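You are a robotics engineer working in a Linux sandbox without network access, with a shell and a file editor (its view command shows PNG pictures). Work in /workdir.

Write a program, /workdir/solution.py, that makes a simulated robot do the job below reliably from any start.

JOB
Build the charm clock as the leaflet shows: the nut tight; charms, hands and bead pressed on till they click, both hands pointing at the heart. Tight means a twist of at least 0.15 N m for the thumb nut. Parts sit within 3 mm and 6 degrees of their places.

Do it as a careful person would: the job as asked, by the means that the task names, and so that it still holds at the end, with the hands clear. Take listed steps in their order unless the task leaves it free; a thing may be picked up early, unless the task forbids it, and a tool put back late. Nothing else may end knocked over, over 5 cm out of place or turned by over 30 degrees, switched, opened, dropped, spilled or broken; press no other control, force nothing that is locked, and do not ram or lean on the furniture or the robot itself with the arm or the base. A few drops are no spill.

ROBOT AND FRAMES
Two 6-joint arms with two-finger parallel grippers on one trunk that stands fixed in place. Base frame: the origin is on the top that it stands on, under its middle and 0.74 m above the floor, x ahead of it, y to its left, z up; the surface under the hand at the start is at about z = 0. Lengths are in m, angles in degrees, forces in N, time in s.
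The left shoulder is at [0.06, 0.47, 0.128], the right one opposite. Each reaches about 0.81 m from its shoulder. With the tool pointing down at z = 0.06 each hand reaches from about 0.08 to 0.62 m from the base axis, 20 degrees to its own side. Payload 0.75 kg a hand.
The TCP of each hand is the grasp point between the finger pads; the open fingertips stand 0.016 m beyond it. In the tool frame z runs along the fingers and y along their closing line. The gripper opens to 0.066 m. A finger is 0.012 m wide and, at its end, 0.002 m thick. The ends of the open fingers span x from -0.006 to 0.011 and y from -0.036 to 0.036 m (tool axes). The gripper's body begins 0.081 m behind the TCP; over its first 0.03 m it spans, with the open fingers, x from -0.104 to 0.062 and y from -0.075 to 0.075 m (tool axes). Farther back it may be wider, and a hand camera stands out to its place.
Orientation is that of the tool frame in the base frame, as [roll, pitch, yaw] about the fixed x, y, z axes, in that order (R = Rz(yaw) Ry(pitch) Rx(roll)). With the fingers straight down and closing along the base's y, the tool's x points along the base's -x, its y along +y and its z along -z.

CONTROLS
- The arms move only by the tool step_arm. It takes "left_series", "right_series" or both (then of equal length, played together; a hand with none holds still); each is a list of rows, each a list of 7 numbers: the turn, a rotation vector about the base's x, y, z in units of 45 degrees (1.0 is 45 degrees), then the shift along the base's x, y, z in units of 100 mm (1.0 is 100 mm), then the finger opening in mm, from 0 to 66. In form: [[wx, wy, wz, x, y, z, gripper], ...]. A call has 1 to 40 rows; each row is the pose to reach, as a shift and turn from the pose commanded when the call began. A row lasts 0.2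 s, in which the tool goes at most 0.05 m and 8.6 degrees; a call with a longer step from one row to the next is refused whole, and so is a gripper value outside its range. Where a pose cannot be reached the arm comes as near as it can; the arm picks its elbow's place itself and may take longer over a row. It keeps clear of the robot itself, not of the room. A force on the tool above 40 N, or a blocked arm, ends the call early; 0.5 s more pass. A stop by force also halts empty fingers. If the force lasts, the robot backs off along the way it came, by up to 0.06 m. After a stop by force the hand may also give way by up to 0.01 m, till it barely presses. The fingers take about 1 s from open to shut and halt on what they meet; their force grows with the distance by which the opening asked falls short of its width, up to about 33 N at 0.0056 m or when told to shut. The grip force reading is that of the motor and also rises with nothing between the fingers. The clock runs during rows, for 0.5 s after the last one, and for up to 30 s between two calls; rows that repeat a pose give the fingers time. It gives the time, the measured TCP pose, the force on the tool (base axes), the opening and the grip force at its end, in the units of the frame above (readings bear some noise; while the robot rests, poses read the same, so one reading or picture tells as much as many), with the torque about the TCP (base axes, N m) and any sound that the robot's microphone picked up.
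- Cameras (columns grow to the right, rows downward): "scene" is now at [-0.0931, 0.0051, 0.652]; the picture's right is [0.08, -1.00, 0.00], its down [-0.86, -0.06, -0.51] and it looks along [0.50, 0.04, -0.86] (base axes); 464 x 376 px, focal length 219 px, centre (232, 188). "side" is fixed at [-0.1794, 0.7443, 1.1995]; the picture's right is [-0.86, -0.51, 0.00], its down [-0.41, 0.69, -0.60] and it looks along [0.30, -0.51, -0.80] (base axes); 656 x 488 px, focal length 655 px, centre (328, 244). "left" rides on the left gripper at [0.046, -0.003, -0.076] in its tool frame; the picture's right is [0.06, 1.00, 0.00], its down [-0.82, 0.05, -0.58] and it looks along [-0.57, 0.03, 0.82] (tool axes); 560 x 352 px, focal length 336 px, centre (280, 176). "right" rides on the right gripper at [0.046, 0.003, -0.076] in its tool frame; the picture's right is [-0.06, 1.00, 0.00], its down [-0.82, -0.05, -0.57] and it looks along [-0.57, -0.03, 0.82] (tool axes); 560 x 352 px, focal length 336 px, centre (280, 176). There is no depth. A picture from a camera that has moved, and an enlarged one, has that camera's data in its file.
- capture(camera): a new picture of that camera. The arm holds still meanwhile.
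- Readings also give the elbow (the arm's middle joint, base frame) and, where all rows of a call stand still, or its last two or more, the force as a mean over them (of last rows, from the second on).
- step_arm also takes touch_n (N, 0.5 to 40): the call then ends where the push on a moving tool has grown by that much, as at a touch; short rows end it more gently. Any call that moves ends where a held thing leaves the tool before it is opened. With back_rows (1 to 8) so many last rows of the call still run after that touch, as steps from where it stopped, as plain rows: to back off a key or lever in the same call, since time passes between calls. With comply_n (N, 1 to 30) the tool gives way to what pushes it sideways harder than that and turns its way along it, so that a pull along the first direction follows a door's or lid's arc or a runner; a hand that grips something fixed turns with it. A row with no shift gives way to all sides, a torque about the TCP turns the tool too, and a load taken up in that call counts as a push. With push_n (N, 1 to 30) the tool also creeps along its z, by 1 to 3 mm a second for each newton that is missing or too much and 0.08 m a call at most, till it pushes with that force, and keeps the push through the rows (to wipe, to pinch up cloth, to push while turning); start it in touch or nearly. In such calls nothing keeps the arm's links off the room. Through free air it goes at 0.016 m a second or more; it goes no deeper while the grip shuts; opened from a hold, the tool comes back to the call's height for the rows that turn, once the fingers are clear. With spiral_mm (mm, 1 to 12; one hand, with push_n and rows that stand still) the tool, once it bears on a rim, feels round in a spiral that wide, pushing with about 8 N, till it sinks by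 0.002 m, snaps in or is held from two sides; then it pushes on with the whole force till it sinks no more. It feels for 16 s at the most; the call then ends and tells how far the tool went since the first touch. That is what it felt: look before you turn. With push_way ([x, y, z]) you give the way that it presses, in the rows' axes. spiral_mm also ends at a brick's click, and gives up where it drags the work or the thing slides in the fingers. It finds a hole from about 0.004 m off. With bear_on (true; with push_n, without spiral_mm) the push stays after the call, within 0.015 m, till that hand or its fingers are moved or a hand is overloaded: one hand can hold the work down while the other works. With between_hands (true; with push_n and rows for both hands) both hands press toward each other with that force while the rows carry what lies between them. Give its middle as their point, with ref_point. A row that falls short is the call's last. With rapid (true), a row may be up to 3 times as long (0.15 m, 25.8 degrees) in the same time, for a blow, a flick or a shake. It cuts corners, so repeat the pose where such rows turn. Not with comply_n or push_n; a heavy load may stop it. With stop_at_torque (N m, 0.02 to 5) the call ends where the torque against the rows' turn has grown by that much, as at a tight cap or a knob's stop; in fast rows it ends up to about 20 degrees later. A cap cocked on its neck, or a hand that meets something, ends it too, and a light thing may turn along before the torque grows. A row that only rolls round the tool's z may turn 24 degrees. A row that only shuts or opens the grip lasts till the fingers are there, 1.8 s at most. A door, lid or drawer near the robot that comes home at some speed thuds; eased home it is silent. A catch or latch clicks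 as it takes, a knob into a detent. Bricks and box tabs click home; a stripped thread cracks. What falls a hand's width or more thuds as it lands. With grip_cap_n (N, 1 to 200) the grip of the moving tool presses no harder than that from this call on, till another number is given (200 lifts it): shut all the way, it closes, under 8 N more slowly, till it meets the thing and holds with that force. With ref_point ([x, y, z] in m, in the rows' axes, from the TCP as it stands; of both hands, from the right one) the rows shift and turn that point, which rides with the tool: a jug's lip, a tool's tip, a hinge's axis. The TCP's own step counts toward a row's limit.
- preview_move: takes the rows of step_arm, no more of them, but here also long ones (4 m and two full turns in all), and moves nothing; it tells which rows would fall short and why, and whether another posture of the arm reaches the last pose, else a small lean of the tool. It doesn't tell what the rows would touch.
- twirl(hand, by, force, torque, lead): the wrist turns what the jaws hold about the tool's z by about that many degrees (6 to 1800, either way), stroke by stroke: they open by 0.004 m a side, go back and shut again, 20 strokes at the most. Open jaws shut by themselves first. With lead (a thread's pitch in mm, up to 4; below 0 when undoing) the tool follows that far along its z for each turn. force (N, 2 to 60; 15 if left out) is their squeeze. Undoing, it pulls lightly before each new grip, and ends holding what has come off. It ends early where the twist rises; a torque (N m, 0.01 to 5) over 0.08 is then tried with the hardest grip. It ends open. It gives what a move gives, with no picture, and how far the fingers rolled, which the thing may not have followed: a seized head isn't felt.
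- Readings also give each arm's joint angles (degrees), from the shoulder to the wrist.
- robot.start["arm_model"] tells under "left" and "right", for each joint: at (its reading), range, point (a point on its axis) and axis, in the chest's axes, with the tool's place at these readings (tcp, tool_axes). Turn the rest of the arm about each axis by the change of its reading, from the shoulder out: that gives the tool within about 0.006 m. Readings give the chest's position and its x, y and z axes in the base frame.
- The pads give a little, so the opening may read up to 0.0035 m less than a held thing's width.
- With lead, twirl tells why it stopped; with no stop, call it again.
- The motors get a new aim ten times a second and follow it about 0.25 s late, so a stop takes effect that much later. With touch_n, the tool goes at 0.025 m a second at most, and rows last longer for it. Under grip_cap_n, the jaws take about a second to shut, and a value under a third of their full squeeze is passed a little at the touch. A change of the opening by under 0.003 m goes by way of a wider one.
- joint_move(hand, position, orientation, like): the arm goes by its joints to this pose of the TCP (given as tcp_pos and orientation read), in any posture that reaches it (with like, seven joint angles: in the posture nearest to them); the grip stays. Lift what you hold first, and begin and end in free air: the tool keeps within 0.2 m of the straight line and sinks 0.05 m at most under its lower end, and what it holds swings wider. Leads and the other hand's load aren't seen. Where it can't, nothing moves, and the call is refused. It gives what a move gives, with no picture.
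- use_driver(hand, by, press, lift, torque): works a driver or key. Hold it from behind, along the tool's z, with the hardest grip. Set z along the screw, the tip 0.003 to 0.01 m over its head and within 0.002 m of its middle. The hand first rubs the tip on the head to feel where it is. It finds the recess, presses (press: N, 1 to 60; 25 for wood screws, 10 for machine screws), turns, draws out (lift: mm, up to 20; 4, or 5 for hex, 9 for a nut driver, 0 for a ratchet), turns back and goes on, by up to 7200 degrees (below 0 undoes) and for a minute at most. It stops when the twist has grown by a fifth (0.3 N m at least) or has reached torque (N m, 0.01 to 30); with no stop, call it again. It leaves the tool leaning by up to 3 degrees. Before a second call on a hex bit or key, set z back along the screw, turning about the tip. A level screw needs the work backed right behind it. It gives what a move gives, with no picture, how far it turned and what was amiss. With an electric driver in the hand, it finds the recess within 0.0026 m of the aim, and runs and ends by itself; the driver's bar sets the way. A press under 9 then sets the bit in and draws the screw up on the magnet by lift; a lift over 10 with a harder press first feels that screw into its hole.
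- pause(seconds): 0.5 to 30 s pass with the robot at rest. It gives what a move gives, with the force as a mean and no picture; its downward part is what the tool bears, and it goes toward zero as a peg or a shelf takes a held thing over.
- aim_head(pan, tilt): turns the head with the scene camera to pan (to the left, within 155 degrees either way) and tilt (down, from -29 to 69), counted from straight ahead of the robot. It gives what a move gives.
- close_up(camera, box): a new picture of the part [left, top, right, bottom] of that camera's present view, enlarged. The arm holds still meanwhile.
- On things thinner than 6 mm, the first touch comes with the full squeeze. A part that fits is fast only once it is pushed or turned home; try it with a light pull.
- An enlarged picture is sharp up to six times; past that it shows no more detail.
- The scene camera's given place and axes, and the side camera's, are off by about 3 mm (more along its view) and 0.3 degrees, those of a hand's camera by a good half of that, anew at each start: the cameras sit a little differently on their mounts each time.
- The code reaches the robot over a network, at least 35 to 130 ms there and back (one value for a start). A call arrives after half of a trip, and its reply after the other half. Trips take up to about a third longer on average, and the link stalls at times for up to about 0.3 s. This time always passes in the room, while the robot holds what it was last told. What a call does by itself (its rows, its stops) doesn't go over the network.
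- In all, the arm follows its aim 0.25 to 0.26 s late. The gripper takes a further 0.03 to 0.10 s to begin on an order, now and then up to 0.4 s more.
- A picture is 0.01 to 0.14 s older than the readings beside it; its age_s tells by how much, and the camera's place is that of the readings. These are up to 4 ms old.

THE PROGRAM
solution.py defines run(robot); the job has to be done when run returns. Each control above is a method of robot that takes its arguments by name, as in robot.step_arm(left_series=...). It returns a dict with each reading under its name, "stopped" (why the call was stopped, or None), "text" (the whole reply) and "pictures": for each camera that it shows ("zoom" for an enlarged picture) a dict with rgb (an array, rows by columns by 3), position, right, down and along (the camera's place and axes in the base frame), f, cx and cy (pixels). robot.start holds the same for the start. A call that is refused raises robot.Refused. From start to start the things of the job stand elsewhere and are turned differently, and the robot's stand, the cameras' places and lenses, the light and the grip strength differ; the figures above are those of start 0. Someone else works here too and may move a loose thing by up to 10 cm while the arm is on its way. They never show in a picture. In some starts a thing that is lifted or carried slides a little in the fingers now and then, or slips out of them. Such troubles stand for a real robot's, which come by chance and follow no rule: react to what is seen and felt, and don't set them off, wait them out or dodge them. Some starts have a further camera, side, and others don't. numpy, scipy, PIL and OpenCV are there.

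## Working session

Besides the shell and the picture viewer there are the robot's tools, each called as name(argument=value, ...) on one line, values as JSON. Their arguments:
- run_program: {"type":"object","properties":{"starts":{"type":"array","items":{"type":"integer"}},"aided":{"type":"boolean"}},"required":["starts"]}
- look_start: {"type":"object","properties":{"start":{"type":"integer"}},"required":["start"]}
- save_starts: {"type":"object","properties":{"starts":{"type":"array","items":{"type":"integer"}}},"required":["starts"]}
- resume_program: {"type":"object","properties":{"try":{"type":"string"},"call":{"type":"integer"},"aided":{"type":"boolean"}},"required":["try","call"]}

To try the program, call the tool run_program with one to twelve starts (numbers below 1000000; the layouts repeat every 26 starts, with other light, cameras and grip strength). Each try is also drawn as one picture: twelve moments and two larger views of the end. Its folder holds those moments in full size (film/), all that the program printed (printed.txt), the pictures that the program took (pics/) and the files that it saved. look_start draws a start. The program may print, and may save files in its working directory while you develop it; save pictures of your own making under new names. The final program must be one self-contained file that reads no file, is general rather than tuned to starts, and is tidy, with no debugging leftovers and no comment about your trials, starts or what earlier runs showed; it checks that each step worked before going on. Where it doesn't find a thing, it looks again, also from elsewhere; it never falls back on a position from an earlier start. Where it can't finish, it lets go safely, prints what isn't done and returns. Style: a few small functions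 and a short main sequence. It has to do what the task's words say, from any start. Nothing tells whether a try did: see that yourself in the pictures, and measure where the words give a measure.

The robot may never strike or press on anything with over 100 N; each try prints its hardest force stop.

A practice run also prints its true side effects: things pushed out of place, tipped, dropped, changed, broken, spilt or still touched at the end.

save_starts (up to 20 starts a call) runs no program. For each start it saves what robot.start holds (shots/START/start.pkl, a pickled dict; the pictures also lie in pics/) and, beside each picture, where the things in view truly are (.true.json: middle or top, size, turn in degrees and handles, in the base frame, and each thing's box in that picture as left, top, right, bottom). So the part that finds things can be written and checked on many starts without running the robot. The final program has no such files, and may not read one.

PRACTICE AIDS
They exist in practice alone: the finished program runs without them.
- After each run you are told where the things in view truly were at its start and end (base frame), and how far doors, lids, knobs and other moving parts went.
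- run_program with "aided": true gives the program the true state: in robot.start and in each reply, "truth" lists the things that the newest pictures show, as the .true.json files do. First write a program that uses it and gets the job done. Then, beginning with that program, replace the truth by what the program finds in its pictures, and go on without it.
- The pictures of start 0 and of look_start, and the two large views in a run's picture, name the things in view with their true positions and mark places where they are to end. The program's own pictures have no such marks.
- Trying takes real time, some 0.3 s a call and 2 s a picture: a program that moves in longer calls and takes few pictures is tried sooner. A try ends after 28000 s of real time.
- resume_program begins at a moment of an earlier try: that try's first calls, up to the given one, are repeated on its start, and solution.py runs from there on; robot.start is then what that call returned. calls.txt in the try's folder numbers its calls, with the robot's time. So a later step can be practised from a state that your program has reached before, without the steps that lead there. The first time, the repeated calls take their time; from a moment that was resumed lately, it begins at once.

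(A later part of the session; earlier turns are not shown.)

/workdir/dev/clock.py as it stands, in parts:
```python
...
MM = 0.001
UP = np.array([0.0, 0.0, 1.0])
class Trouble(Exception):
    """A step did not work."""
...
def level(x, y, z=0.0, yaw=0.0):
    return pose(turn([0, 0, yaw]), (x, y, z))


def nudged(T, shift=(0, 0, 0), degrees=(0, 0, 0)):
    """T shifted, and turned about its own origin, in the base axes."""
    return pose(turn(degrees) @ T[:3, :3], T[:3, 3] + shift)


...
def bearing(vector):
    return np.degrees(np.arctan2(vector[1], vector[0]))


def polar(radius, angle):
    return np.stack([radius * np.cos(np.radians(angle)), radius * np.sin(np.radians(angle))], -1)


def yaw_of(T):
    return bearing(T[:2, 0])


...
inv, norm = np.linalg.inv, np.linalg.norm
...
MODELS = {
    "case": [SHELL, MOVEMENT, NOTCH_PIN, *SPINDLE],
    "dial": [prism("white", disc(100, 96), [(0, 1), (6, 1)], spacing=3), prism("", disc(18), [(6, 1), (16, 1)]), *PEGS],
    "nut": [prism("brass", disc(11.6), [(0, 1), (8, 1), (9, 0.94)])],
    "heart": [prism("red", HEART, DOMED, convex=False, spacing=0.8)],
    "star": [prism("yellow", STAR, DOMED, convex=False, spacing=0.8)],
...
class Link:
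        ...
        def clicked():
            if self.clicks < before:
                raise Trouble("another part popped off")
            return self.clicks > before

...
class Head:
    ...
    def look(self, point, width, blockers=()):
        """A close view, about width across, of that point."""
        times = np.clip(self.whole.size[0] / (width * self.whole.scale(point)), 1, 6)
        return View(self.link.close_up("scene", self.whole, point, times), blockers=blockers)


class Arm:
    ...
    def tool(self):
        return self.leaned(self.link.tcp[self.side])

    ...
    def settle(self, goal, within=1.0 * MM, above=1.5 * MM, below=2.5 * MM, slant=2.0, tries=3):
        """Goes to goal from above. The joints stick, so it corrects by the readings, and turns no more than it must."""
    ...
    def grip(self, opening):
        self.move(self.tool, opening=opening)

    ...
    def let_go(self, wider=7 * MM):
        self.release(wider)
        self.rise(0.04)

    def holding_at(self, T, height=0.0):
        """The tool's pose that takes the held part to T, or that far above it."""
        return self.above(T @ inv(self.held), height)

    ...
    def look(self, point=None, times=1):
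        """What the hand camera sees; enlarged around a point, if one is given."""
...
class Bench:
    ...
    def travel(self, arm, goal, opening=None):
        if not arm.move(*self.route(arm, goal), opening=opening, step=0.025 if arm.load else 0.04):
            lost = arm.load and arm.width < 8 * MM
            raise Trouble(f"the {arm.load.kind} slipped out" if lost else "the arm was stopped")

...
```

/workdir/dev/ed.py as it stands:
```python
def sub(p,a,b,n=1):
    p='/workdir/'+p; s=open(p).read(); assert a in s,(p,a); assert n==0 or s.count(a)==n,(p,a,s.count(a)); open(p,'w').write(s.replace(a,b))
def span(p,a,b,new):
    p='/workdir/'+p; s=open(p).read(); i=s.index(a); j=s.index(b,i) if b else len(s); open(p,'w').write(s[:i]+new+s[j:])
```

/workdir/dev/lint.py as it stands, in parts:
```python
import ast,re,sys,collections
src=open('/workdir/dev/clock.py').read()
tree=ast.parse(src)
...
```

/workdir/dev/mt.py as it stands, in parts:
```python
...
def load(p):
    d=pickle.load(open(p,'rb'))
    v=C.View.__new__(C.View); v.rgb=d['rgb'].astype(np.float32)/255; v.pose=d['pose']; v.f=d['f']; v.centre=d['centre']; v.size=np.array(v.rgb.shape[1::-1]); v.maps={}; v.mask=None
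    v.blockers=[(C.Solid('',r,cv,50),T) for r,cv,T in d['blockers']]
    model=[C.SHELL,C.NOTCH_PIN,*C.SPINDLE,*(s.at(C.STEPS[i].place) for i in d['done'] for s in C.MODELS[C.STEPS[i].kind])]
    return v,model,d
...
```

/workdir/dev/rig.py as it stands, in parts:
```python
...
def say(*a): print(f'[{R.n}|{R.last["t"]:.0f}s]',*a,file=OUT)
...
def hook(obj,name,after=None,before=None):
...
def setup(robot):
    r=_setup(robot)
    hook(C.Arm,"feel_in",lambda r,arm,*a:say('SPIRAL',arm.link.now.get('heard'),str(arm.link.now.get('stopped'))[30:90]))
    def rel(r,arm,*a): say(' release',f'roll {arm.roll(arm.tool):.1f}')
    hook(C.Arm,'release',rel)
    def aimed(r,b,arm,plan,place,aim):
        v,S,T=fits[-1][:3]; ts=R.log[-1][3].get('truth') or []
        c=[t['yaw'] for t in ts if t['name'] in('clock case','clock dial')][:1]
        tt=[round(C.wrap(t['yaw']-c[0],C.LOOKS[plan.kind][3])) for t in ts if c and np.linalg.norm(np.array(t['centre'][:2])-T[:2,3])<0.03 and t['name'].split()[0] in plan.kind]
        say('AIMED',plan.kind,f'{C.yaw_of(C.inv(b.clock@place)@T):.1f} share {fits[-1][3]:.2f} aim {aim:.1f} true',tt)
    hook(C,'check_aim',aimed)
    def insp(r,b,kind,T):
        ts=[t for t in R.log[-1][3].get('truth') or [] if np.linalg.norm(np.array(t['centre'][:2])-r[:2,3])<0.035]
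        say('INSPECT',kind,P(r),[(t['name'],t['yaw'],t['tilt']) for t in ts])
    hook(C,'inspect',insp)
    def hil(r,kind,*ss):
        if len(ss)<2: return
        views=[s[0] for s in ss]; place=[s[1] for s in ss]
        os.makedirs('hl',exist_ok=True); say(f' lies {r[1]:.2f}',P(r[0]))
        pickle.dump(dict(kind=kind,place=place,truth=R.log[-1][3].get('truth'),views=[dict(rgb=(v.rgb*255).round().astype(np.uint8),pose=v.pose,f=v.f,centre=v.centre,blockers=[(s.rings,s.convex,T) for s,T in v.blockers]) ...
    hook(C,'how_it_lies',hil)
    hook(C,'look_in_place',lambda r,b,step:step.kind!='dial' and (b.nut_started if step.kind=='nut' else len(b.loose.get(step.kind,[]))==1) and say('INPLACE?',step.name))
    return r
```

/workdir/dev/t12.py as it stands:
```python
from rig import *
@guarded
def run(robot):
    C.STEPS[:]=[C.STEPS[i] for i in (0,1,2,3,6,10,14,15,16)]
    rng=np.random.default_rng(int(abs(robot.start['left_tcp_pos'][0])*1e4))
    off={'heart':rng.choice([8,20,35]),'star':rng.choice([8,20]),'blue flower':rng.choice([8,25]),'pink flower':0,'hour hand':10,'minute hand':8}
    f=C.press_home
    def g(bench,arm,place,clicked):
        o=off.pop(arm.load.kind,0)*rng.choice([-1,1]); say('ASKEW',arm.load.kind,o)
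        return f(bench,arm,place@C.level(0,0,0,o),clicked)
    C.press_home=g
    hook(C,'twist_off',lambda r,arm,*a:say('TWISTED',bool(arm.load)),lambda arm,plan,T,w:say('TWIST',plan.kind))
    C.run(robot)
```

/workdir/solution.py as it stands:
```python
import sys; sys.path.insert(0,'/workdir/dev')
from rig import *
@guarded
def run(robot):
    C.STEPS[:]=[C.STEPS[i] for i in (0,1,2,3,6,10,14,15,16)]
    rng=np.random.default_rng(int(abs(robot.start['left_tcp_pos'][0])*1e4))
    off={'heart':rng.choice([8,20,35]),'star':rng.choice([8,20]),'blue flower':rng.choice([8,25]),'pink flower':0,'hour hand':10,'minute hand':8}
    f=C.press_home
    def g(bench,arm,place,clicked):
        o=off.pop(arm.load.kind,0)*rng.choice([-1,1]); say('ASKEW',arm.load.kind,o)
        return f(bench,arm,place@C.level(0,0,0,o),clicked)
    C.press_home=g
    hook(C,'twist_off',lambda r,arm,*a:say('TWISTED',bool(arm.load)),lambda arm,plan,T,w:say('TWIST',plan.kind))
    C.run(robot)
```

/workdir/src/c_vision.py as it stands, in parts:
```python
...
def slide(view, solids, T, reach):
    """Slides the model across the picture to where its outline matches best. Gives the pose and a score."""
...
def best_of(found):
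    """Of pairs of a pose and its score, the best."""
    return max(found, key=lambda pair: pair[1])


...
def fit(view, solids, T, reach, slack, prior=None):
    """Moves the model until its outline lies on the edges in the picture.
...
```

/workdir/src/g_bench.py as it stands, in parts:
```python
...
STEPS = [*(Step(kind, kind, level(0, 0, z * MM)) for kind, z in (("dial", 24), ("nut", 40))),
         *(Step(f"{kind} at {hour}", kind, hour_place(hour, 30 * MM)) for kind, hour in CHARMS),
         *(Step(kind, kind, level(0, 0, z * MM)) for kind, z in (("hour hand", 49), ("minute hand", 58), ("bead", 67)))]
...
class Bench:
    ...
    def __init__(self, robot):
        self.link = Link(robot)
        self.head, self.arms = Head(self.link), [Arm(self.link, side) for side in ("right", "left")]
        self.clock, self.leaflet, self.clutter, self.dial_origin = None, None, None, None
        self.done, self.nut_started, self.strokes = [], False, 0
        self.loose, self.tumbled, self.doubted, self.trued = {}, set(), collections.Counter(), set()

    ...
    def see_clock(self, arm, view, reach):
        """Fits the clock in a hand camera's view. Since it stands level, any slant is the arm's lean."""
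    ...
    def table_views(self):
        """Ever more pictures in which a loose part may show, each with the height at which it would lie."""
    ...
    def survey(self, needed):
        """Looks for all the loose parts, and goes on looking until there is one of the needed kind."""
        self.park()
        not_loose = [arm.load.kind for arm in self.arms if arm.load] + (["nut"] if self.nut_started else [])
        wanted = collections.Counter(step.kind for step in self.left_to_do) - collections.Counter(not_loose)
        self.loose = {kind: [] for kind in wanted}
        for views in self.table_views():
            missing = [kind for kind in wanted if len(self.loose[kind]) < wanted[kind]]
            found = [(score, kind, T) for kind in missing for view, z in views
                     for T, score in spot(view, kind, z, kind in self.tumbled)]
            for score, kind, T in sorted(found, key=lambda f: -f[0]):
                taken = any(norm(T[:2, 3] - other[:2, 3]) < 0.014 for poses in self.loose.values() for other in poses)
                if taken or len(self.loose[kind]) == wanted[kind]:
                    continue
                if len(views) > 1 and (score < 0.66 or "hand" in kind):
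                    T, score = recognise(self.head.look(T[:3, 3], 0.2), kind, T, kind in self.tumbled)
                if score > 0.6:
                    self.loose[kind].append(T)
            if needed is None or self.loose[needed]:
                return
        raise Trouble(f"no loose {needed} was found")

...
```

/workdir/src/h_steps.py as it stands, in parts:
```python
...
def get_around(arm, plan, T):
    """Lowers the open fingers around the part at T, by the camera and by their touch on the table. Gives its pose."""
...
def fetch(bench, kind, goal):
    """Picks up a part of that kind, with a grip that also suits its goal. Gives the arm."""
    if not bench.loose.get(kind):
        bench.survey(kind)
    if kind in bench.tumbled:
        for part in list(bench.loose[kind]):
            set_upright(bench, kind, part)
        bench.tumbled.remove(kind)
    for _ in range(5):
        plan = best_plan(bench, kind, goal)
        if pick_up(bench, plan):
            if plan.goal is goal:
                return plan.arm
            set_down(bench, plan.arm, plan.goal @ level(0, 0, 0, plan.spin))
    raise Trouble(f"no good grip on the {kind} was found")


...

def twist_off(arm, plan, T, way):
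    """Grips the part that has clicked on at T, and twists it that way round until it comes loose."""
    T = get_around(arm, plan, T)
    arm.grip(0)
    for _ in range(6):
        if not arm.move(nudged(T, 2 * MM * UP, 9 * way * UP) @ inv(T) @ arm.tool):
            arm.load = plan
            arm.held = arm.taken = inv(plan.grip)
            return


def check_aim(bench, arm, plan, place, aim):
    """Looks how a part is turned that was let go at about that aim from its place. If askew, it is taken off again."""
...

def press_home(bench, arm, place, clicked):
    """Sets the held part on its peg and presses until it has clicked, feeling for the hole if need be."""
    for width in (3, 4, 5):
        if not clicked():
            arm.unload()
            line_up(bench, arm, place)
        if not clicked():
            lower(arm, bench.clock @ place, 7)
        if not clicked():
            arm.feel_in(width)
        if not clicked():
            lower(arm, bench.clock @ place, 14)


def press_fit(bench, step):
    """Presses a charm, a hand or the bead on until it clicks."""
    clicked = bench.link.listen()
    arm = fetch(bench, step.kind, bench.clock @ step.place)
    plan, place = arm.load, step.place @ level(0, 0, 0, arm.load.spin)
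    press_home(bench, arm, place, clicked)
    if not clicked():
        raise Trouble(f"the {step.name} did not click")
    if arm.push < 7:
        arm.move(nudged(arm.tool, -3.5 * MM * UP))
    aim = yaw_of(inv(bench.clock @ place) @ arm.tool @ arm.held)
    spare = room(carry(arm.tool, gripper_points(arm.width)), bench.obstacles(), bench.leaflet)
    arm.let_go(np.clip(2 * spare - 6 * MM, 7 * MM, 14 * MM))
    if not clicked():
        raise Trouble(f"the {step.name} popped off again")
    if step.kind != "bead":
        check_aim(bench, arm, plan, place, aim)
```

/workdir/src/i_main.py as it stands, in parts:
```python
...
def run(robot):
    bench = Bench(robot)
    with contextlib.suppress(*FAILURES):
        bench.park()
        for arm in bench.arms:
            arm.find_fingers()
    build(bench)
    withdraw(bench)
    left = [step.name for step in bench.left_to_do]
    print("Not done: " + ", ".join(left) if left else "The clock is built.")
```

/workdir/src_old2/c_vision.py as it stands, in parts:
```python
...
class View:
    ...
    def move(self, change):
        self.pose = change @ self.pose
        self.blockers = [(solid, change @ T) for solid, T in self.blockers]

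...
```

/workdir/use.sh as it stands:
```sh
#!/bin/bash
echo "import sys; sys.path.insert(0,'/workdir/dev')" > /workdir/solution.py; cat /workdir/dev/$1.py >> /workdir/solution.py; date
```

```bash
cd /workdir && cp -r src src_bak050 && cat > /tmp/p.py <<'EOF'
import sys; sys.path.insert(0,'/workdir/dev')
from ed import *
span('src/h_steps.py','def twist_off','def press_home','''def twist_off(arm, plan, T, way, clicked):
    """Grips the part that has clicked on at T, and twists it that way round and rocks it until it comes loose."""
    T = get_around(arm, plan, T)
    arm.grip(0)
    for twist, rock in ((9, 0), (9, 0), (9, 0), (0, 6), (0, -12), (0, 12), (-9, -6), (-9, 0)):
        if clicked():
            arm.move(nudged(T, 2 * MM * UP, twist * way * UP + rock * arm.tool[:3, 0]) @ inv(T) @ arm.tool)
    if not clicked():
        arm.load = plan
        arm.held = arm.taken = inv(plan.grip)


def see_aim(bench, arm, kind, place, aim):
    """The pose of a part that was let go at about that aim from its place, and by how much it is seen to be turned."""
    model, view = MODELS[kind], arm.look()
    view.blockers += [(solid, bench.clock @ place @ level(0, 0, 0, aim)) for solid in model]
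    bench.see_clock(arm, view, 0.008)
    view, seat = arm.look(), bench.clock @ place
    T, _ = best_of(slide(view, model, seat @ level(0, 0, 0, aim + a), 0.001) for a in range(-20, 21, 4))
    T, share = fit(view, model, T, 0.002, [0.001, 0.001, 0.0002, 0.1, 0.1, 5])
    return T, yaw_of(inv(seat) @ T) * (share > 0.6)


''')
sub('src/h_steps.py','''    if step.kind != "bead":
        check_aim(bench, arm, plan, place, aim)
''','''    T, off = see_aim(bench, arm, step.kind, place, aim) if step.kind != "bead" else (None, 0)
    bench.askew[step] = abs(off) > 5
    if bench.askew[step]:
        twist_off(arm, plan, T, -np.sign(off), clicked)
        raise Trouble(f"the {step.name} was {off:.0f} degrees askew")
''')
sub('src/h_steps.py','''    if kind in bench.tumbled:
        for part''','''    bench.loose[kind] = [T for T in bench.loose[kind] if T[2, 3] > 0.02] or bench.loose[kind]
    if kind in bench.tumbled:
        for part''')
sub('src/h_steps.py','''"""Picks up a part of that kind, with a grip that also suits its goal. Gives the arm."""''',
'''"""Picks up a part of that kind, first any on the dial, with a grip that also suits its goal. Gives the arm."""''')
sub('src/g_bench.py','self.done, self.nut_started, self.strokes = [], False, 0','self.done, self.askew, self.nut_started, self.strokes = [], {}, False, 0')
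sub('src/g_bench.py','for views in self.table_views():','for looks, views in enumerate(self.table_views()):')
sub('src/g_bench.py','if needed is None or self.loose[needed]:','if needed is None or len(self.loose[needed]) >= (1 if looks else wanted[needed]):')
sub('src/i_main.py','left = [step.name for step in bench.left_to_do]','left = [step.name for step in STEPS if step not in bench.done or bench.askew.get(step)]')
sub('dev/rig.py','def aimed(r,b,arm,plan,place,aim):','def aimed(r,b,arm,kind,place,aim):\n        import types; plan=types.SimpleNamespace(kind=kind)')
sub('dev/rig.py',"hook(C,'check_aim',aimed)","hook(C,'see_aim',aimed)")
sub('dev/t12.py',"lambda arm,plan,T,w:","lambda arm,plan,T,w,c:")
EOF
python3 /tmp/p.py && python3 dev/build.py && python3 dev/lint.py; cat dev/t9.py dev/full.py; cat src/c_vision.py
```

```text
0 long lines []
triple blanks 0
from rig import *
import rig
@guarded
def run(robot):
    C.STEPS[2:]=[]; flip=[1]
    seed=int(abs(robot.start['left_tcp_pos'][0])*1e4); rng=np.random.default_rng(seed)
    todo=list(rng.permutation([0.07,0.03,0.012])[:2]); fetch=C.fetch
    def f(b,kind,goal):
        if kind=='nut' and flip:
            flip.pop(); b.survey('nut'); b.loose['nut'][0]=b.loose['nut'][0]@C.NUT_OVER; b.tumbled.add('nut')
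        arm=fetch(b,kind,goal)
        if kind=='nut': return arm
        if not todo or np.linalg.norm(goal[:2,3]-b.clock[:2,3])>0.01: return arm
        d=todo.pop(0); v=(b.dial_origin-goal)[:3,3]*[1,1,0]; v*=d/np.linalg.norm(v)
        b.travel(arm,arm.holding_at(C.nudged(goal,v),0.085)); say('DROP dial',d,P(arm.tool@arm.held)); arm.release(0.02); arm.rise(0.06)
        raise C.Trouble('dropped on purpose')
    C.fetch=f
    def fb(r,b,kind,*a,**k):
        say('BIG',kind,P(r),[(np.array(t['centre'])*1000,t['yaw'],t['tilt']) for t in rig.R.log[-1][3].get('truth') or [] if t['name']=='clock '+kind])
    hook(C.Bench,'find_big',fb)
    C.run(robot)
from rig import *
@guarded
def run(robot):
    C.run(robot)
# ---------------------------------------------------------------- fitting models to pictures

# How much a pixel looks like each colour, from its shares of red, green and blue
# and its brightness. Each rises by about 1 from the surroundings to the thing.
LIKENESS = {
    "blue": lambda r, g, b, v: (b - np.maximum(r, g)) / 0.14,
    "pink": lambda r, g, b, v: np.minimum(r - g, 2.5 * (b - g)) / 0.14,
    "red": lambda r, g, b, v: (r - np.maximum(g, b)) / 0.22,
    "yellow": lambda r, g, b, v: np.minimum(2 * g - r - b, r - b) / 0.16,
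    "brass": lambda r, g, b, v: (np.minimum(r, g) - b) / 0.13,
    "orange": lambda r, g, b, v: (r - g) / 0.12,
    "green": lambda r, g, b, v: (g - np.maximum(r, b)) / 0.16,
    "teal": lambda r, g, b, v: (np.minimum(g, b) - r) / 0.14,
    "black": lambda r, g, b, v: -np.log(r * v + 0.05) / 0.6 - np.maximum(r - b, 0) / 0.3,
    "white": lambda r, g, b, v: np.log(np.minimum(np.minimum(r, g), b) * v + 0.05) / 0.3,
}


def likeness(rgb, colour):
    total = rgb.sum(-1) + 0.08
    return LIKENESS[colour](*np.moveaxis(rgb + 0.08 / 3, -1, 0) / total, total)


class View:
    """A picture and the pose of the camera that took it."""

    def __init__(self, picture, correction=np.eye(4), blockers=()):
        axes = np.stack([picture[k] for k in ("right", "down", "along")], 1)
        self.pose = correction @ pose(Rotation.from_matrix(axes).as_matrix(), picture["position"])
        self.rgb = cv2.GaussianBlur(picture["rgb"].astype(np.float32) / 255, (0, 0), 0.7)
        self.f, self.centre = picture["f"], np.array([picture["cx"], picture["cy"]]) - 0.5
        self.size = np.array(self.rgb.shape[1::-1])
        self.blockers = list(blockers)
        self.maps, self.mask = {}, None

    def local(self, points):
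        return (np.asarray(points) - self.pose[:3, 3]) @ self.pose[:3, :3]

    def project(self, points):
        p = self.local(points)
        return self.centre + self.f * p[..., :2] / np.maximum(p[..., 2:], 0.005)

    def on_level(self, pixels, z):
        rays = (pixels - self.centre) / self.f @ self.pose[:3, :2].T + self.pose[:3, 2]
        return self.pose[:3, 3] + rays * (z - self.pose[2, 3]) / np.minimum(rays[..., 2:], -0.05)

    def shows(self, pixels, margin=0):
        return np.all((pixels >= margin) & (pixels <= self.size - 1 - margin), -1)

    def scale(self, point):
        """Pixels per metre at that point."""
        return self.f / max(self.local(point)[2], 0.03)

    def hidden(self):
        """255 where something stands in the way."""
        if self.mask is None:
            self.mask = np.zeros(self.size[::-1], np.uint8)
            for solid, T in self.blockers:
                paint(self.mask, self, solid, T, 255, grow=3)
        return self.mask

    def likeness(self, colour):
        if colour not in self.maps:
            self.maps[colour] = likeness(self.rgb, colour).astype(np.float32)
        return self.maps[colour]

    def mend_glare(self):
        """Gives the washed-out pixels the colour of brass. Tells whether there were any."""
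        glare = self.rgb[..., :2].min(-1) > 0.92
        self.rgb[glare], self.maps = (0.9, 0.7, 0.2), {}
        return glare.any()


def sample(image, pixels):
    pixels = pixels.astype(np.float32)
    return cv2.remap(image, pixels[..., 0], pixels[..., 1], cv2.INTER_LINEAR, borderMode=cv2.BORDER_REPLICATE)


def paint(canvas, view, solid, T, value, grow=0):
    """Draws the solid's image."""
    rings = np.round(np.clip(view.project(carry(T, solid.rings)), -9000, 9000) * 16).astype(np.int32)
    if solid.convex:
        shapes = [cv2.convexHull(rings.reshape(-1, 2))]
    else:
        ahead = np.roll(rings, -1, 1)
        sides = np.stack([rings[:-1], ahead[:-1], ahead[1:], rings[1:]], 2)[:1 if T[2, 2] > 0.9 else None]
        shapes = [*rings, *sides.reshape(-1, 4, 2)]
    for shape in shapes:
        cv2.fillPoly(canvas, [shape], value, cv2.LINE_8, 4)
        if grow:
            cv2.polylines(canvas, [shape], True, value, 2 * grow, cv2.LINE_8, 4)


def outline(view, solids, T):
    """The visible outline: points of the model, their outward normals in the picture, and colours."""
    eye = carry(inv(T), view.pose[:3, 3])
    solids = sorted(solids, key=lambda s: (round(s.rings[0, 0, 2], 4), -norm(s.middle - eye)))
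    labels = np.zeros(view.size[::-1], np.uint8)
    for k, solid in enumerate(solids, 1):
        paint(labels, view, solid, T, k)
    labels |= view.hidden()
    colours = np.array([""] + [s.colour for s in solids] + [""] * (255 - len(solids)))
    found = [(np.zeros((0, 3)), np.zeros((0, 2)), colours[:0])]
    for k, solid in enumerate(solids, 1):
        if not solid.colour:
            continue
        points, along, outward = solid.rim(eye)
        pixels, ahead, out = (view.project(carry(T, points + 1e-4 * d)) for d in (0, along, outward))
        normals = (ahead - pixels)[:, ::-1] * [1, -1]
        normals *= np.sign(np.sum(normals * (out - pixels), 1))[:, None] / (norm(normals, axis=1)[:, None] + 1e-12)
        keep = view.shows(pixels, 5) & (view.local(carry(T, points))[:, 2] > 0.02)
        points, pixels, normals = points[keep], pixels[keep], normals[keep]
        inner, outer = (labels[tuple(np.round(pixels + d * normals).astype(int).T[::-1])] for d in (-1.5, 2.5))
        keep = (colours[inner] == solid.colour) & (outer < k) & (colours[outer] != solid.colour)
        found.append((points[keep], normals[keep], colours[np.full(keep.sum(), k)]))
    return [np.concatenate(column) for column in zip(*found)]


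def edge_offsets(view, pixels, normals, colours, reach):
    """How far along each normal the colour's edge lies (pixels), and how clear it is (0 to 1)."""
    step = max(0.5, reach / 16)
    ticks = np.arange(-reach, reach + step / 2, step)
    line = pixels[:, None] + normals[:, None] * ticks[:, None]
    out = normals[:, None]
    fall = np.zeros(line.shape[:2])
    for colour in set(colours):
        mine, span = colours == colour, max(2.5, 1.5 * step)
        image = view.likeness(colour)
        fall[mine] = sample(image, (line - span * out)[mine]) - sample(image, (line + span * out)[mine])
    clear = np.clip(fall * 1.6, 0, 1) * view.shows(line, 2)
    sharp = norm(sample(view.rgb, line - 1.2 * step * out) - sample(view.rgb, line + 1.2 * step * out), axis=-1)
    score = clear * (sharp + 0.01) * np.exp(-0.5 * (ticks / reach) ** 2)
    best, rows = np.clip(score.argmax(1), 1, len(ticks) - 2), np.arange(len(pixels))
    before, peak, after = (score[rows, best + i] for i in (-1, 0, 1))
    fine = np.clip(0.5 * (after - before) / np.maximum(2 * peak - before - after, 1e-9), -1, 1)
    return ticks[best] + fine * step, clear[rows, best] * (peak >= np.maximum(before, after))


def slide(view, solids, T, reach):
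    """Slides the model across the picture to where its outline matches best. Gives the pose and a score."""
    points, normals, colours = outline(view, solids, T)
    if len(points) < 10:
        return T, 0.0
    keep = slice(None, None, 1 + len(points) // 250)
    points, normals, colours = carry(T, points[keep]), normals[keep], colours[keep]
    scale = view.scale(points.mean(0))
    step = max(1.0, reach * scale / 10)
    ticks = np.arange(-int(reach * scale / step), int(reach * scale / step) + 1) * step
    shifts = np.stack(np.meshgrid(ticks, ticks), -1).reshape(-1, 1, 2)
    score = np.zeros(len(shifts))
    for colour in set(colours):
        mine = colours == colour
        pixels, out = view.project(points[mine]) + shifts, normals[mine] * max(2.0, step)
        fall = sample(view.likeness(colour), pixels - out) - sample(view.likeness(colour), pixels + out)
        score += np.clip(fall, -0.3, 1).sum(1) / len(points)
    best = np.argmax(score * (1 - 0.1 * (norm(shifts[:, 0], axis=1) / (reach * scale)) ** 2))
    return nudged(T, view.pose[:3, :2] @ shifts[best, 0] / scale), score[best]


def best_of(found):
    """Of pairs of a pose and its score, the best."""
    return max(found, key=lambda pair: pair[1])


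def best_few(found, count):
    return [T for T, _ in sorted(found, key=lambda pair: -pair[1])[:count]]


def edge_misses(view, solids, T, reach):
    """A row for each point of the outline, in pixels: its move with each of the pose's six numbers,
    the offset of its edge, how clear that is, the offset that still counts as a hit, and its noise."""
    points, normals, colours = outline(view, solids, T)
    if len(points) < 5:
        return np.zeros((0, 10))
    points = carry(T, points)
    pixels, scale = view.project(points), view.scale(points.mean(0))
    span = max(reach * scale, 0.7 * MM * scale, 3.0)
    offsets, clear = edge_offsets(view, pixels, normals, colours, span)
    steps = [1e-5] * 3 + [0.01] * 3
    moves = [carry(nudged(T, x[:3], x[3:]) @ inv(T), points) for x in np.diag(steps)]
    slopes = np.sum((view.project(np.array(moves)) - pixels) * normals, -1).T / steps
    noise = np.hypot(0.5, 0.15 * MM * scale) * np.sqrt(max(1, len(points) / 80))
    return np.c_[slopes, offsets, clear, np.full((len(points), 2), [max(span / 4, 0.8), noise])]


def fit(view, solids, T, reach, slack, prior=None):
    """Moves the model until its outline lies on the edges in the picture.

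    slack tells how far it may well be from prior: x, y, z and three turns.
    Gives the pose and the share of the outline that found its edge.
    """
    prior = T if prior is None else prior
    stiffness = np.diag(1 / np.square(slack))
    for stage in (1, 0.6, 0.35, 0.2, 0.1, 0.1):
        rows = edge_misses(view, solids, T, reach * stage)
        if not len(rows):
            return T, 0.0
        slopes, (offsets, clear, spread, noise) = rows[:, :6], rows[:, 6:].T
        x = np.zeros(6)
        for softness in (3, 2, 1, 1, 1):
            weights = clear / (1 + ((offsets - slopes @ x) / (spread * softness)) ** 2) ** 2 / noise ** 2
            x = np.linalg.solve(slopes.T * weights @ slopes + stiffness,
                                slopes.T * weights @ offsets + stiffness @ np.r_[gap(prior, T)])
        T = nudged(T, x[:3], x[3:])
    return T, np.mean((clear > 0.3) & (np.abs(offsets - slopes @ x) < 1.8 * spread))
```

```bash
cd /workdir && cat > dev/t13.py <<'EOF'
from rig import *
@guarded
def run(robot):
    C.STEPS[:]=[C.STEPS[i] for i in (0,1,2,3,4,5,6,7,8,9,14,15,16)]
    rng=np.random.default_rng(int(abs(robot.start['left_tcp_pos'][0])*1e4))
    drop={'star':1,'blue flower':1}
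    off={'hour hand':10,'minute hand':10}
    f=C.press_home
    def g(bench,arm,place,clicked):
        if drop.pop(arm.load.kind,0):
            a=rng.uniform(130,230)+C.bearing(place[:2,3]); d=rng.uniform(0.012,0.03)
            T=bench.clock@C.nudged(place,(*C.polar(d,a),0))
            bench.travel(arm,arm.holding_at(T,0.05)); arm.settle(arm.holding_at(T,0.015)); say('DROP',arm.load.kind,d); arm.let_go(0.014)
            raise C.Trouble('dropped on purpose')
        o=off.pop(arm.load.kind,0)*rng.choice([-1,1]); o and say('ASKEW',arm.load.kind,o)
        return f(bench,arm,place@C.level(0,0,0,o),clicked)
    C.press_home=g
    hook(C,'twist_off',lambda r,arm,*a:say('TWISTED',bool(arm.load)),lambda arm,plan,T,w,c:say('TWIST',plan.kind))
    C.run(robot)
EOF
./use.sh t13
```

```text
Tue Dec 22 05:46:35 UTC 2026
```

run_program(starts=[321,312,320,324,332,334], aided=true)

```text
start 321: the program ran to its end; ended at 1224 s after 1125 calls; force stops 0; side effects: none; picture: runs/051_start321/film.png
truly, at the start (base frame, m): clock case middle [0.342, -0.05, 0.037], turned -93.0 degrees; clock dial middle [0.378, 0.291, 0.014], turned 19.0 degrees; thumb nut middle [0.512, 0.085, 0.005], turned -152.0 degrees; flower charm middle [0.164, -0.123, 0.006], turned 92.0 degrees; star charm middle [0.223, -0.195, 0.006], turned -120.0 degrees; flower charm middle [0.146, -0.236, 0.006], turned -169.0 degrees; heart charm middle [0.199, -0.442, 0.006], turned -4.0 degrees; flower charm middle [0.406, -0.224, 0.006], turned -56.0 degrees; flower charm middle [0.334, -0.22, 0.006], turned -29.0 degrees; star charm middle [0.321, -0.323, 0.006], turned 121.0 degrees; flower charm middle [0.394, -0.369, 0.006], turned 85.0 degrees; flower charm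 middle [0.484, -0.196, 0.006], turned 146.0 degrees; star charm middle [0.508, -0.285, 0.006], turned 131.0 degrees; flower charm middle [0.417, -0.292, 0.006], turned -61.0 degrees; flower charm middle [0.477, -0.384, 0.006], turned 145.0 degrees; hour hand middle [0.222, 0.161, 0.005], turned -23.0 degrees
truly, at the end (base frame, m): clock case middle [0.33, -0.066, 0.037], turned -91.0 degrees; clock dial middle [0.331, -0.065, 0.032], turned -92.0 degrees; thumb nut middle [0.33, -0.066, 0.044], turned -171.0 degrees; flower charm middle [0.369, -0.001, 0.036], turned 124.0 degrees; star charm middle [0.257, -0.064, 0.036], turned -91.0 degrees; flower charm middle [0.146, -0.236, 0.006], turned -169.0 degrees; heart charm middle [0.405, -0.067, 0.036], turned -92.0 degrees; flower charm middle [0.406, -0.224, 0.006], turned -56.0 degrees; flower charm middle [0.292, -0.129, 0.036], turned -91.0 degrees; star charm middle [0.327, -0.138, 0.036], turned 124.0 degrees; flower charm middle [0.394, -0.369, 0.006], turned 85.0 degrees; flower charm middle [0.393, -0.104, 0.036], turned -164.0 degrees; star charm middle [0.331, 0.008, 0.036], turned -164.0 degrees; flower charm middle [0.268, -0.026, 0.036], turned -20.0 degrees; flower charm middle [0.477, -0.384, 0.006], turned 145.0 degrees; hour hand middle [0.349, -0.064, 0.055], turned -85.0 degrees
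star at 3: dropped on purpose
blue flower at 1: dropped on purpose
blue flower at 4: the blue flower at 4 popped off again
hour hand: the hour hand was -11 degrees askew
minute hand: another part popped off
hour hand: no loose hour hand was found
hour hand: the hour hand is not where it was
hour hand: the hour hand is not where it was
hour hand: the arm was stopped
The clock is built.

start 312: the program ran to its end; ended at 750 s after 748 calls; force stops 0; side effects: none; picture: runs/051_start312/film.png
truly, at the start (base frame, m): clock case middle [0.332, 0.007, 0.037], turned -88.0 degrees; clock dial middle [0.425, 0.399, 0.008], turned 109.0 degrees; thumb nut middle [0.11, 0.134, 0.005], turned 129.0 degrees; flower charm middle [0.274, -0.132, 0.006], turned -30.0 degrees; star charm middle [0.235, -0.249, 0.006], turned 113.0 degrees; flower charm middle [0.163, -0.308, 0.006], turned -154.0 degrees; heart charm middle [0.282, -0.312, 0.006], turned -57.0 degrees; flower charm middle [0.284, -0.189, 0.006], turned -45.0 degrees; flower charm middle [0.288, -0.255, 0.006], turned -20.0 degrees; star charm middle [0.364, -0.326, 0.006], turned 6.0 degrees; flower charm middle [0.29, -0.405, 0.006], turned 88.0 degrees; flower charm middle [0.344, -0.188, 0.006], turned -57.0 degrees; star charm middle [0.449, -0.269, 0.006], turned -176.0 degrees; flower charm middle [0.461, -0.342, 0.006], turned -176.0 degrees; flower charm middle [0.525, -0.309, 0.006], turned 111.0 degrees; hour hand middle [0.168, 0.091, 0.005], turned 10.0 degrees
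truly, at the end (base frame, m): clock case middle [0.327, 0.011, 0.037], turned -91.0 degrees; clock dial middle [0.327, 0.011, 0.032], turned -90.0 degrees; thumb nut middle [0.327, 0.011, 0.044], turned 139.0 degrees; flower charm middle [0.291, -0.053, 0.036], turned -18.0 degrees; star charm middle [0.328, -0.063, 0.036], turned -18.0 degrees; flower charm middle [0.163, -0.308, 0.006], turned -154.0 degrees; heart charm middle [0.401, 0.01, 0.036], turned -90.0 degrees; flower charm middle [0.284, -0.189, 0.006], turned -45.0 degrees; flower charm middle [0.391, -0.026, 0.036], turned 126.0 degrees; star charm middle [0.254, 0.013, 0.036], turned 54.0 degrees; flower charm middle [0.29, -0.405, 0.006], turned 88.0 degrees; flower charm middle [0.264, 0.048, 0.036], turned -18.0 degrees; star charm middle [0.326, 0.085, 0.036], turned -162.0 degrees; flower charm middle [0.364, 0.075, 0.036], turned -162.0 degrees; flower charm middle [0.525, -0.309, 0.006], turned 111.0 degrees; hour hand middle [0.346, 0.011, 0.055], turned -90.0 degrees
star at 3: dropped on purpose
blue flower at 1: dropped on purpose
hour hand: the hour hand was -11 degrees askew
minute hand: the minute hand has turned between the fingers
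The clock is built.

start 320: the program ran to its end; ended at 695 s after 685 calls; force stops 0; side effects: none; picture: runs/051_start320/film.png
truly, at the start (base frame, m): clock case middle [0.437, 0.002, 0.037], turned 5.0 degrees; clock dial middle [0.218, 0.298, 0.013], turned 74.0 degrees; thumb nut middle [0.199, 0.062, 0.005], turned -160.0 degrees; flower charm middle [0.245, -0.024, 0.006], turned 64.0 degrees; star charm middle [0.202, -0.201, 0.006], turned -127.0 degrees; flower charm middle [0.286, -0.367, 0.006], turned -139.0 degrees; heart charm middle [0.19, -0.425, 0.006], turned -133.0 degrees; flower charm middle [0.279, -0.155, 0.006], turned 90.0 degrees; flower charm middle [0.368, -0.147, 0.006], turned -13.0 degrees; star charm middle [0.292, -0.272, 0.006], turned 24.0 degrees; flower charm middle [0.387, -0.387, 0.006], turned -96.0 degrees; flower charm middle [0.31, -0.206, 0.006], turned -109.0 degrees; star charm middle [0.504, -0.171, 0.006], turned 151.0 degrees; flower charm middle [0.416, -0.281, 0.006], turned -164.0 degrees; flower charm middle [0.351, -0.264, 0.006], turned 0.0 degrees; minute hand middle [0.317, 0.229, 0.004], turned -10.0 degrees
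truly, at the end (base frame, m): clock case middle [0.377, 0.126, 0.045], turned 7.0 degrees; clock dial middle [0.377, 0.127, 0.041], turned 6.0 degrees; thumb nut middle [0.376, 0.125, 0.053], turned -155.0 degrees; flower charm middle [0.245, -0.024, 0.006], turned 64.0 degrees; star charm middle [0.202, -0.201, 0.006], turned -127.0 degrees; flower charm middle [0.286, -0.367, 0.006], turned -139.0 degrees; heart charm middle [0.368, 0.2, 0.051], turned 7.0 degrees; flower charm middle [0.279, -0.155, 0.006], turned 90.0 degrees; flower charm middle [0.368, -0.147, 0.006], turned -13.0 degrees; star charm middle [0.292, -0.272, 0.006], turned 24.0 degrees; flower charm middle [0.387, -0.387, 0.006], turned -96.0 degrees; flower charm middle [0.31, -0.206, 0.006], turned -109.0 degrees; star charm middle [0.504, -0.171, 0.006], turned 151.0 degrees; flower charm middle [0.416, -0.281, 0.006], turned -164.0 degrees; flower charm middle [0.351, -0.264, 0.006], turned 0.0 degrees; hour hand middle [0.241, 0.245, 0.005], turned -8.0 degrees
heart at 12: the heart is not where it was
heart at 12: the heart slipped out
heart at 12: the clock is not where it was
heart at 12: the arm was stopped
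heart at 12: the arm was stopped
heart at 12: the heart is not between the fingers
heart at 12: the arm was stopped
Not done: star at 3, star at 6, star at 9, blue flower at 1, blue flower at 4, blue flower at 7, blue flower at 10, hour hand, minute hand, bead

start 324: the program ran to its end; ended at 836 s after 798 calls; force stops 0; side effects: none; picture: runs/051_start324/film.png
truly, at the start (base frame, m): clock case middle [0.326, 0.03, 0.037], turned -85.0 degrees; clock dial middle [0.184, 0.283, 0.021], turned -3.0 degrees; thumb nut middle [0.409, 0.191, 0.005], turned -55.0 degrees; flower charm middle [0.112, 0.007, 0.006], turned 110.0 degrees; star charm middle [0.151, -0.209, 0.006], turned -102.0 degrees; flower charm middle [0.034, -0.227, 0.006], turned -73.0 degrees; heart charm middle [0.268, -0.346, 0.006], turned -29.0 degrees; flower charm middle [0.306, -0.128, 0.006], turned 87.0 degrees; flower charm middle [0.383, -0.216, 0.006], turned -39.0 degrees; star charm middle [0.254, -0.29, 0.006], turned -73.0 degrees; flower charm middle [0.175, -0.361, 0.006], turned 76.0 degrees; flower charm middle [0.3, -0.199, 0.006], turned 100.0 degrees; star charm middle [0.429, -0.133, 0.006], turned -141.0 degrees; flower charm middle [0.384, -0.287, 0.006], turned 53.0 degrees; flower charm middle [0.288, -0.455, 0.006], turned -86.0 degrees; minute hand middle [0.13, 0.342, 0.005], turned -29.0 degrees
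truly, at the end (base frame, m): clock case middle [0.314, 0.043, 0.037], turned -83.0 degrees; clock dial middle [0.314, 0.044, 0.032], turned -83.0 degrees; thumb nut middle [0.314, 0.043, 0.044], turned -90.0 degrees; flower charm middle [0.382, 0.015, 0.036], turned -156.0 degrees; star charm middle [0.241, 0.034, 0.036], turned -84.0 degrees; flower charm middle [0.034, -0.227, 0.006], turned -73.0 degrees; heart charm middle [0.388, 0.053, 0.036], turned -84.0 degrees; flower charm middle [0.306, -0.128, 0.006], turned 87.0 degrees; flower charm middle [0.286, -0.024, 0.036], turned -12.0 degrees; star charm middle [0.322, -0.028, 0.036], turned 132.0 degrees; flower charm middle [0.175, -0.361, 0.006], turned 76.0 degrees; flower charm middle [0.246, 0.074, 0.036], turned 133.0 degrees; star charm middle [0.304, 0.117, 0.036], turned -155.0 degrees; flower charm middle [0.343, 0.113, 0.036], turned 133.0 degrees; flower charm middle [0.288, -0.455, 0.006], turned -86.0 degrees; hour hand middle [0.333, 0.045, 0.055], turned -84.0 degrees
heart at 12: the heart is not where it was
star at 3: dropped on purpose
blue flower at 1: dropped on purpose
blue flower at 10: the blue flower is not where it was
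hour hand: the hour hand was 9 degrees askew
minute hand: the minute hand was -10 degrees askew
The clock is built.

start 332: the program ran to its end; ended at 882 s after 821 calls; force stops 0; side effects: none; picture: runs/051_start332/film.png
truly, at the start (base frame, m): clock case middle [0.395, -0.015, 0.037], turned -91.0 degrees; clock dial middle [0.314, 0.274, 0.022], turned 122.0 degrees; thumb nut middle [0.47, 0.358, 0.005], turned 85.0 degrees; flower charm middle [0.245, -0.223, 0.006], turned 105.0 degrees; star charm middle [0.19, -0.19, 0.006], turned -53.0 degrees; flower charm middle [0.146, -0.302, 0.006], turned 58.0 degrees; heart charm middle [0.289, -0.311, 0.006], turned 91.0 degrees; flower charm middle [0.361, -0.176, 0.006], turned -12.0 degrees; flower charm middle [0.242, -0.128, 0.006], turned 55.0 degrees; star charm middle [0.334, -0.333, 0.006], turned 10.0 degrees; flower charm middle [0.22, -0.305, 0.006], turned 176.0 degrees; flower charm middle [0.45, -0.158, 0.006], turned -143.0 degrees; star charm middle [0.4, -0.268, 0.006], turned 167.0 degrees; flower charm middle [0.514, -0.201, 0.006], turned -138.0 degrees; flower charm middle [0.523, -0.279, 0.006], turned -4.0 degrees; hour hand middle [0.257, 0.086, 0.005], turned 29.0 degrees
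truly, at the end (base frame, m): clock case middle [0.397, -0.026, 0.037], turned -84.0 degrees; clock dial middle [0.398, -0.026, 0.032], turned -83.0 degrees; thumb nut middle [0.397, -0.026, 0.044], turned 40.0 degrees; flower charm middle [0.329, 0.004, 0.036], turned 133.0 degrees; star charm middle [0.389, 0.046, 0.036], turned -82.0 degrees; flower charm middle [0.146, -0.302, 0.006], turned 58.0 degrees; heart charm middle [0.471, -0.017, 0.036], turned -84.0 degrees; flower charm middle [0.361, -0.176, 0.006], turned -12.0 degrees; flower charm middle [0.466, -0.054, 0.036], turned 60.0 degrees; star charm middle [0.325, -0.033, 0.036], turned 61.0 degrees; flower charm middle [0.22, -0.305, 0.006], turned 176.0 degrees; flower charm middle [0.368, -0.094, 0.036], turned -155.0 degrees; star charm middle [0.407, -0.098, 0.036], turned 61.0 degrees; flower charm middle [0.427, 0.041, 0.036], turned -82.0 degrees; flower charm middle [0.523, -0.279, 0.006], turned -4.0 degrees; hour hand middle [0.416, -0.023, 0.055], turned -83.0 degrees
dial: the dial slipped out
star at 3: dropped on purpose
blue flower at 1: dropped on purpose
blue flower at 1: the clock is not where it was
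hour hand: the hour hand was -11 degrees askew
minute hand: the minute hand is not where it was
The clock is built.

start 334: the program ran to its end; ended at 986 s after 896 calls; force stops 0; side effects: none; picture: runs/051_start334/film.png
truly, at the start (base frame, m): clock case middle [0.321, -0.059, 0.037], turned -86.0 degrees; clock dial middle [0.29, 0.363, 0.01], turned -134.0 degrees; thumb nut middle [0.361, 0.208, 0.005], turned -42.0 degrees; flower charm middle [0.137, -0.149, 0.006], turned 39.0 degrees; star charm middle [0.163, -0.204, 0.006], turned 100.0 degrees; flower charm middle [0.201, -0.351, 0.006], turned 144.0 degrees; heart charm middle [0.27, -0.437, 0.006], turned 122.0 degrees; flower charm middle [0.337, -0.249, 0.006], turned -92.0 degrees; flower charm middle [0.373, -0.313, 0.006], turned -49.0 degrees; star charm middle [0.226, -0.276, 0.006], turned 30.0 degrees; flower charm middle [0.144, -0.362, 0.006], turned 32.0 degrees; flower charm middle [0.386, -0.214, 0.006], turned -113.0 degrees; star charm middle [0.441, -0.282, 0.006], turned 96.0 degrees; flower charm middle [0.452, -0.419, 0.006], turned -160.0 degrees; flower charm middle [0.42, -0.472, 0.006], turned 20.0 degrees; hour hand middle [0.151, 0.058, 0.005], turned 21.0 degrees
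truly, at the end (base frame, m): clock case middle [0.313, -0.074, 0.037], turned -95.0 degrees; clock dial middle [0.313, -0.074, 0.032], turned -95.0 degrees; thumb nut middle [0.313, -0.074, 0.044], turned -90.0 degrees; flower charm middle [0.253, -0.03, 0.036], turned 49.0 degrees; star charm middle [0.319, 0.001, 0.036], turned 121.0 degrees; flower charm middle [0.201, -0.351, 0.006], turned 144.0 degrees; heart charm middle [0.387, -0.08, 0.036], turned -96.0 degrees; flower charm middle [0.337, -0.249, 0.006], turned -92.0 degrees; flower charm middle [0.373, -0.115, 0.036], turned 121.0 degrees; star charm middle [0.24, -0.066, 0.036], turned 48.0 degrees; flower charm middle [0.144, -0.362, 0.006], turned 32.0 degrees; flower charm middle [0.27, -0.135, 0.036], turned -95.0 degrees; star charm middle [0.306, -0.146, 0.036], turned 120.0 degrees; flower charm middle [0.356, -0.014, 0.036], turned -96.0 degrees; flower charm middle [0.42, -0.472, 0.006], turned 20.0 degrees; hour hand middle [0.332, -0.076, 0.055], turned -96.0 degrees
heart at 12: the heart slipped out
star at 3: dropped on purpose
blue flower at 1: dropped on purpose
hour hand: the hour hand was 9 degrees askew
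minute hand: the minute hand was -11 degrees askew
The clock is built.
```

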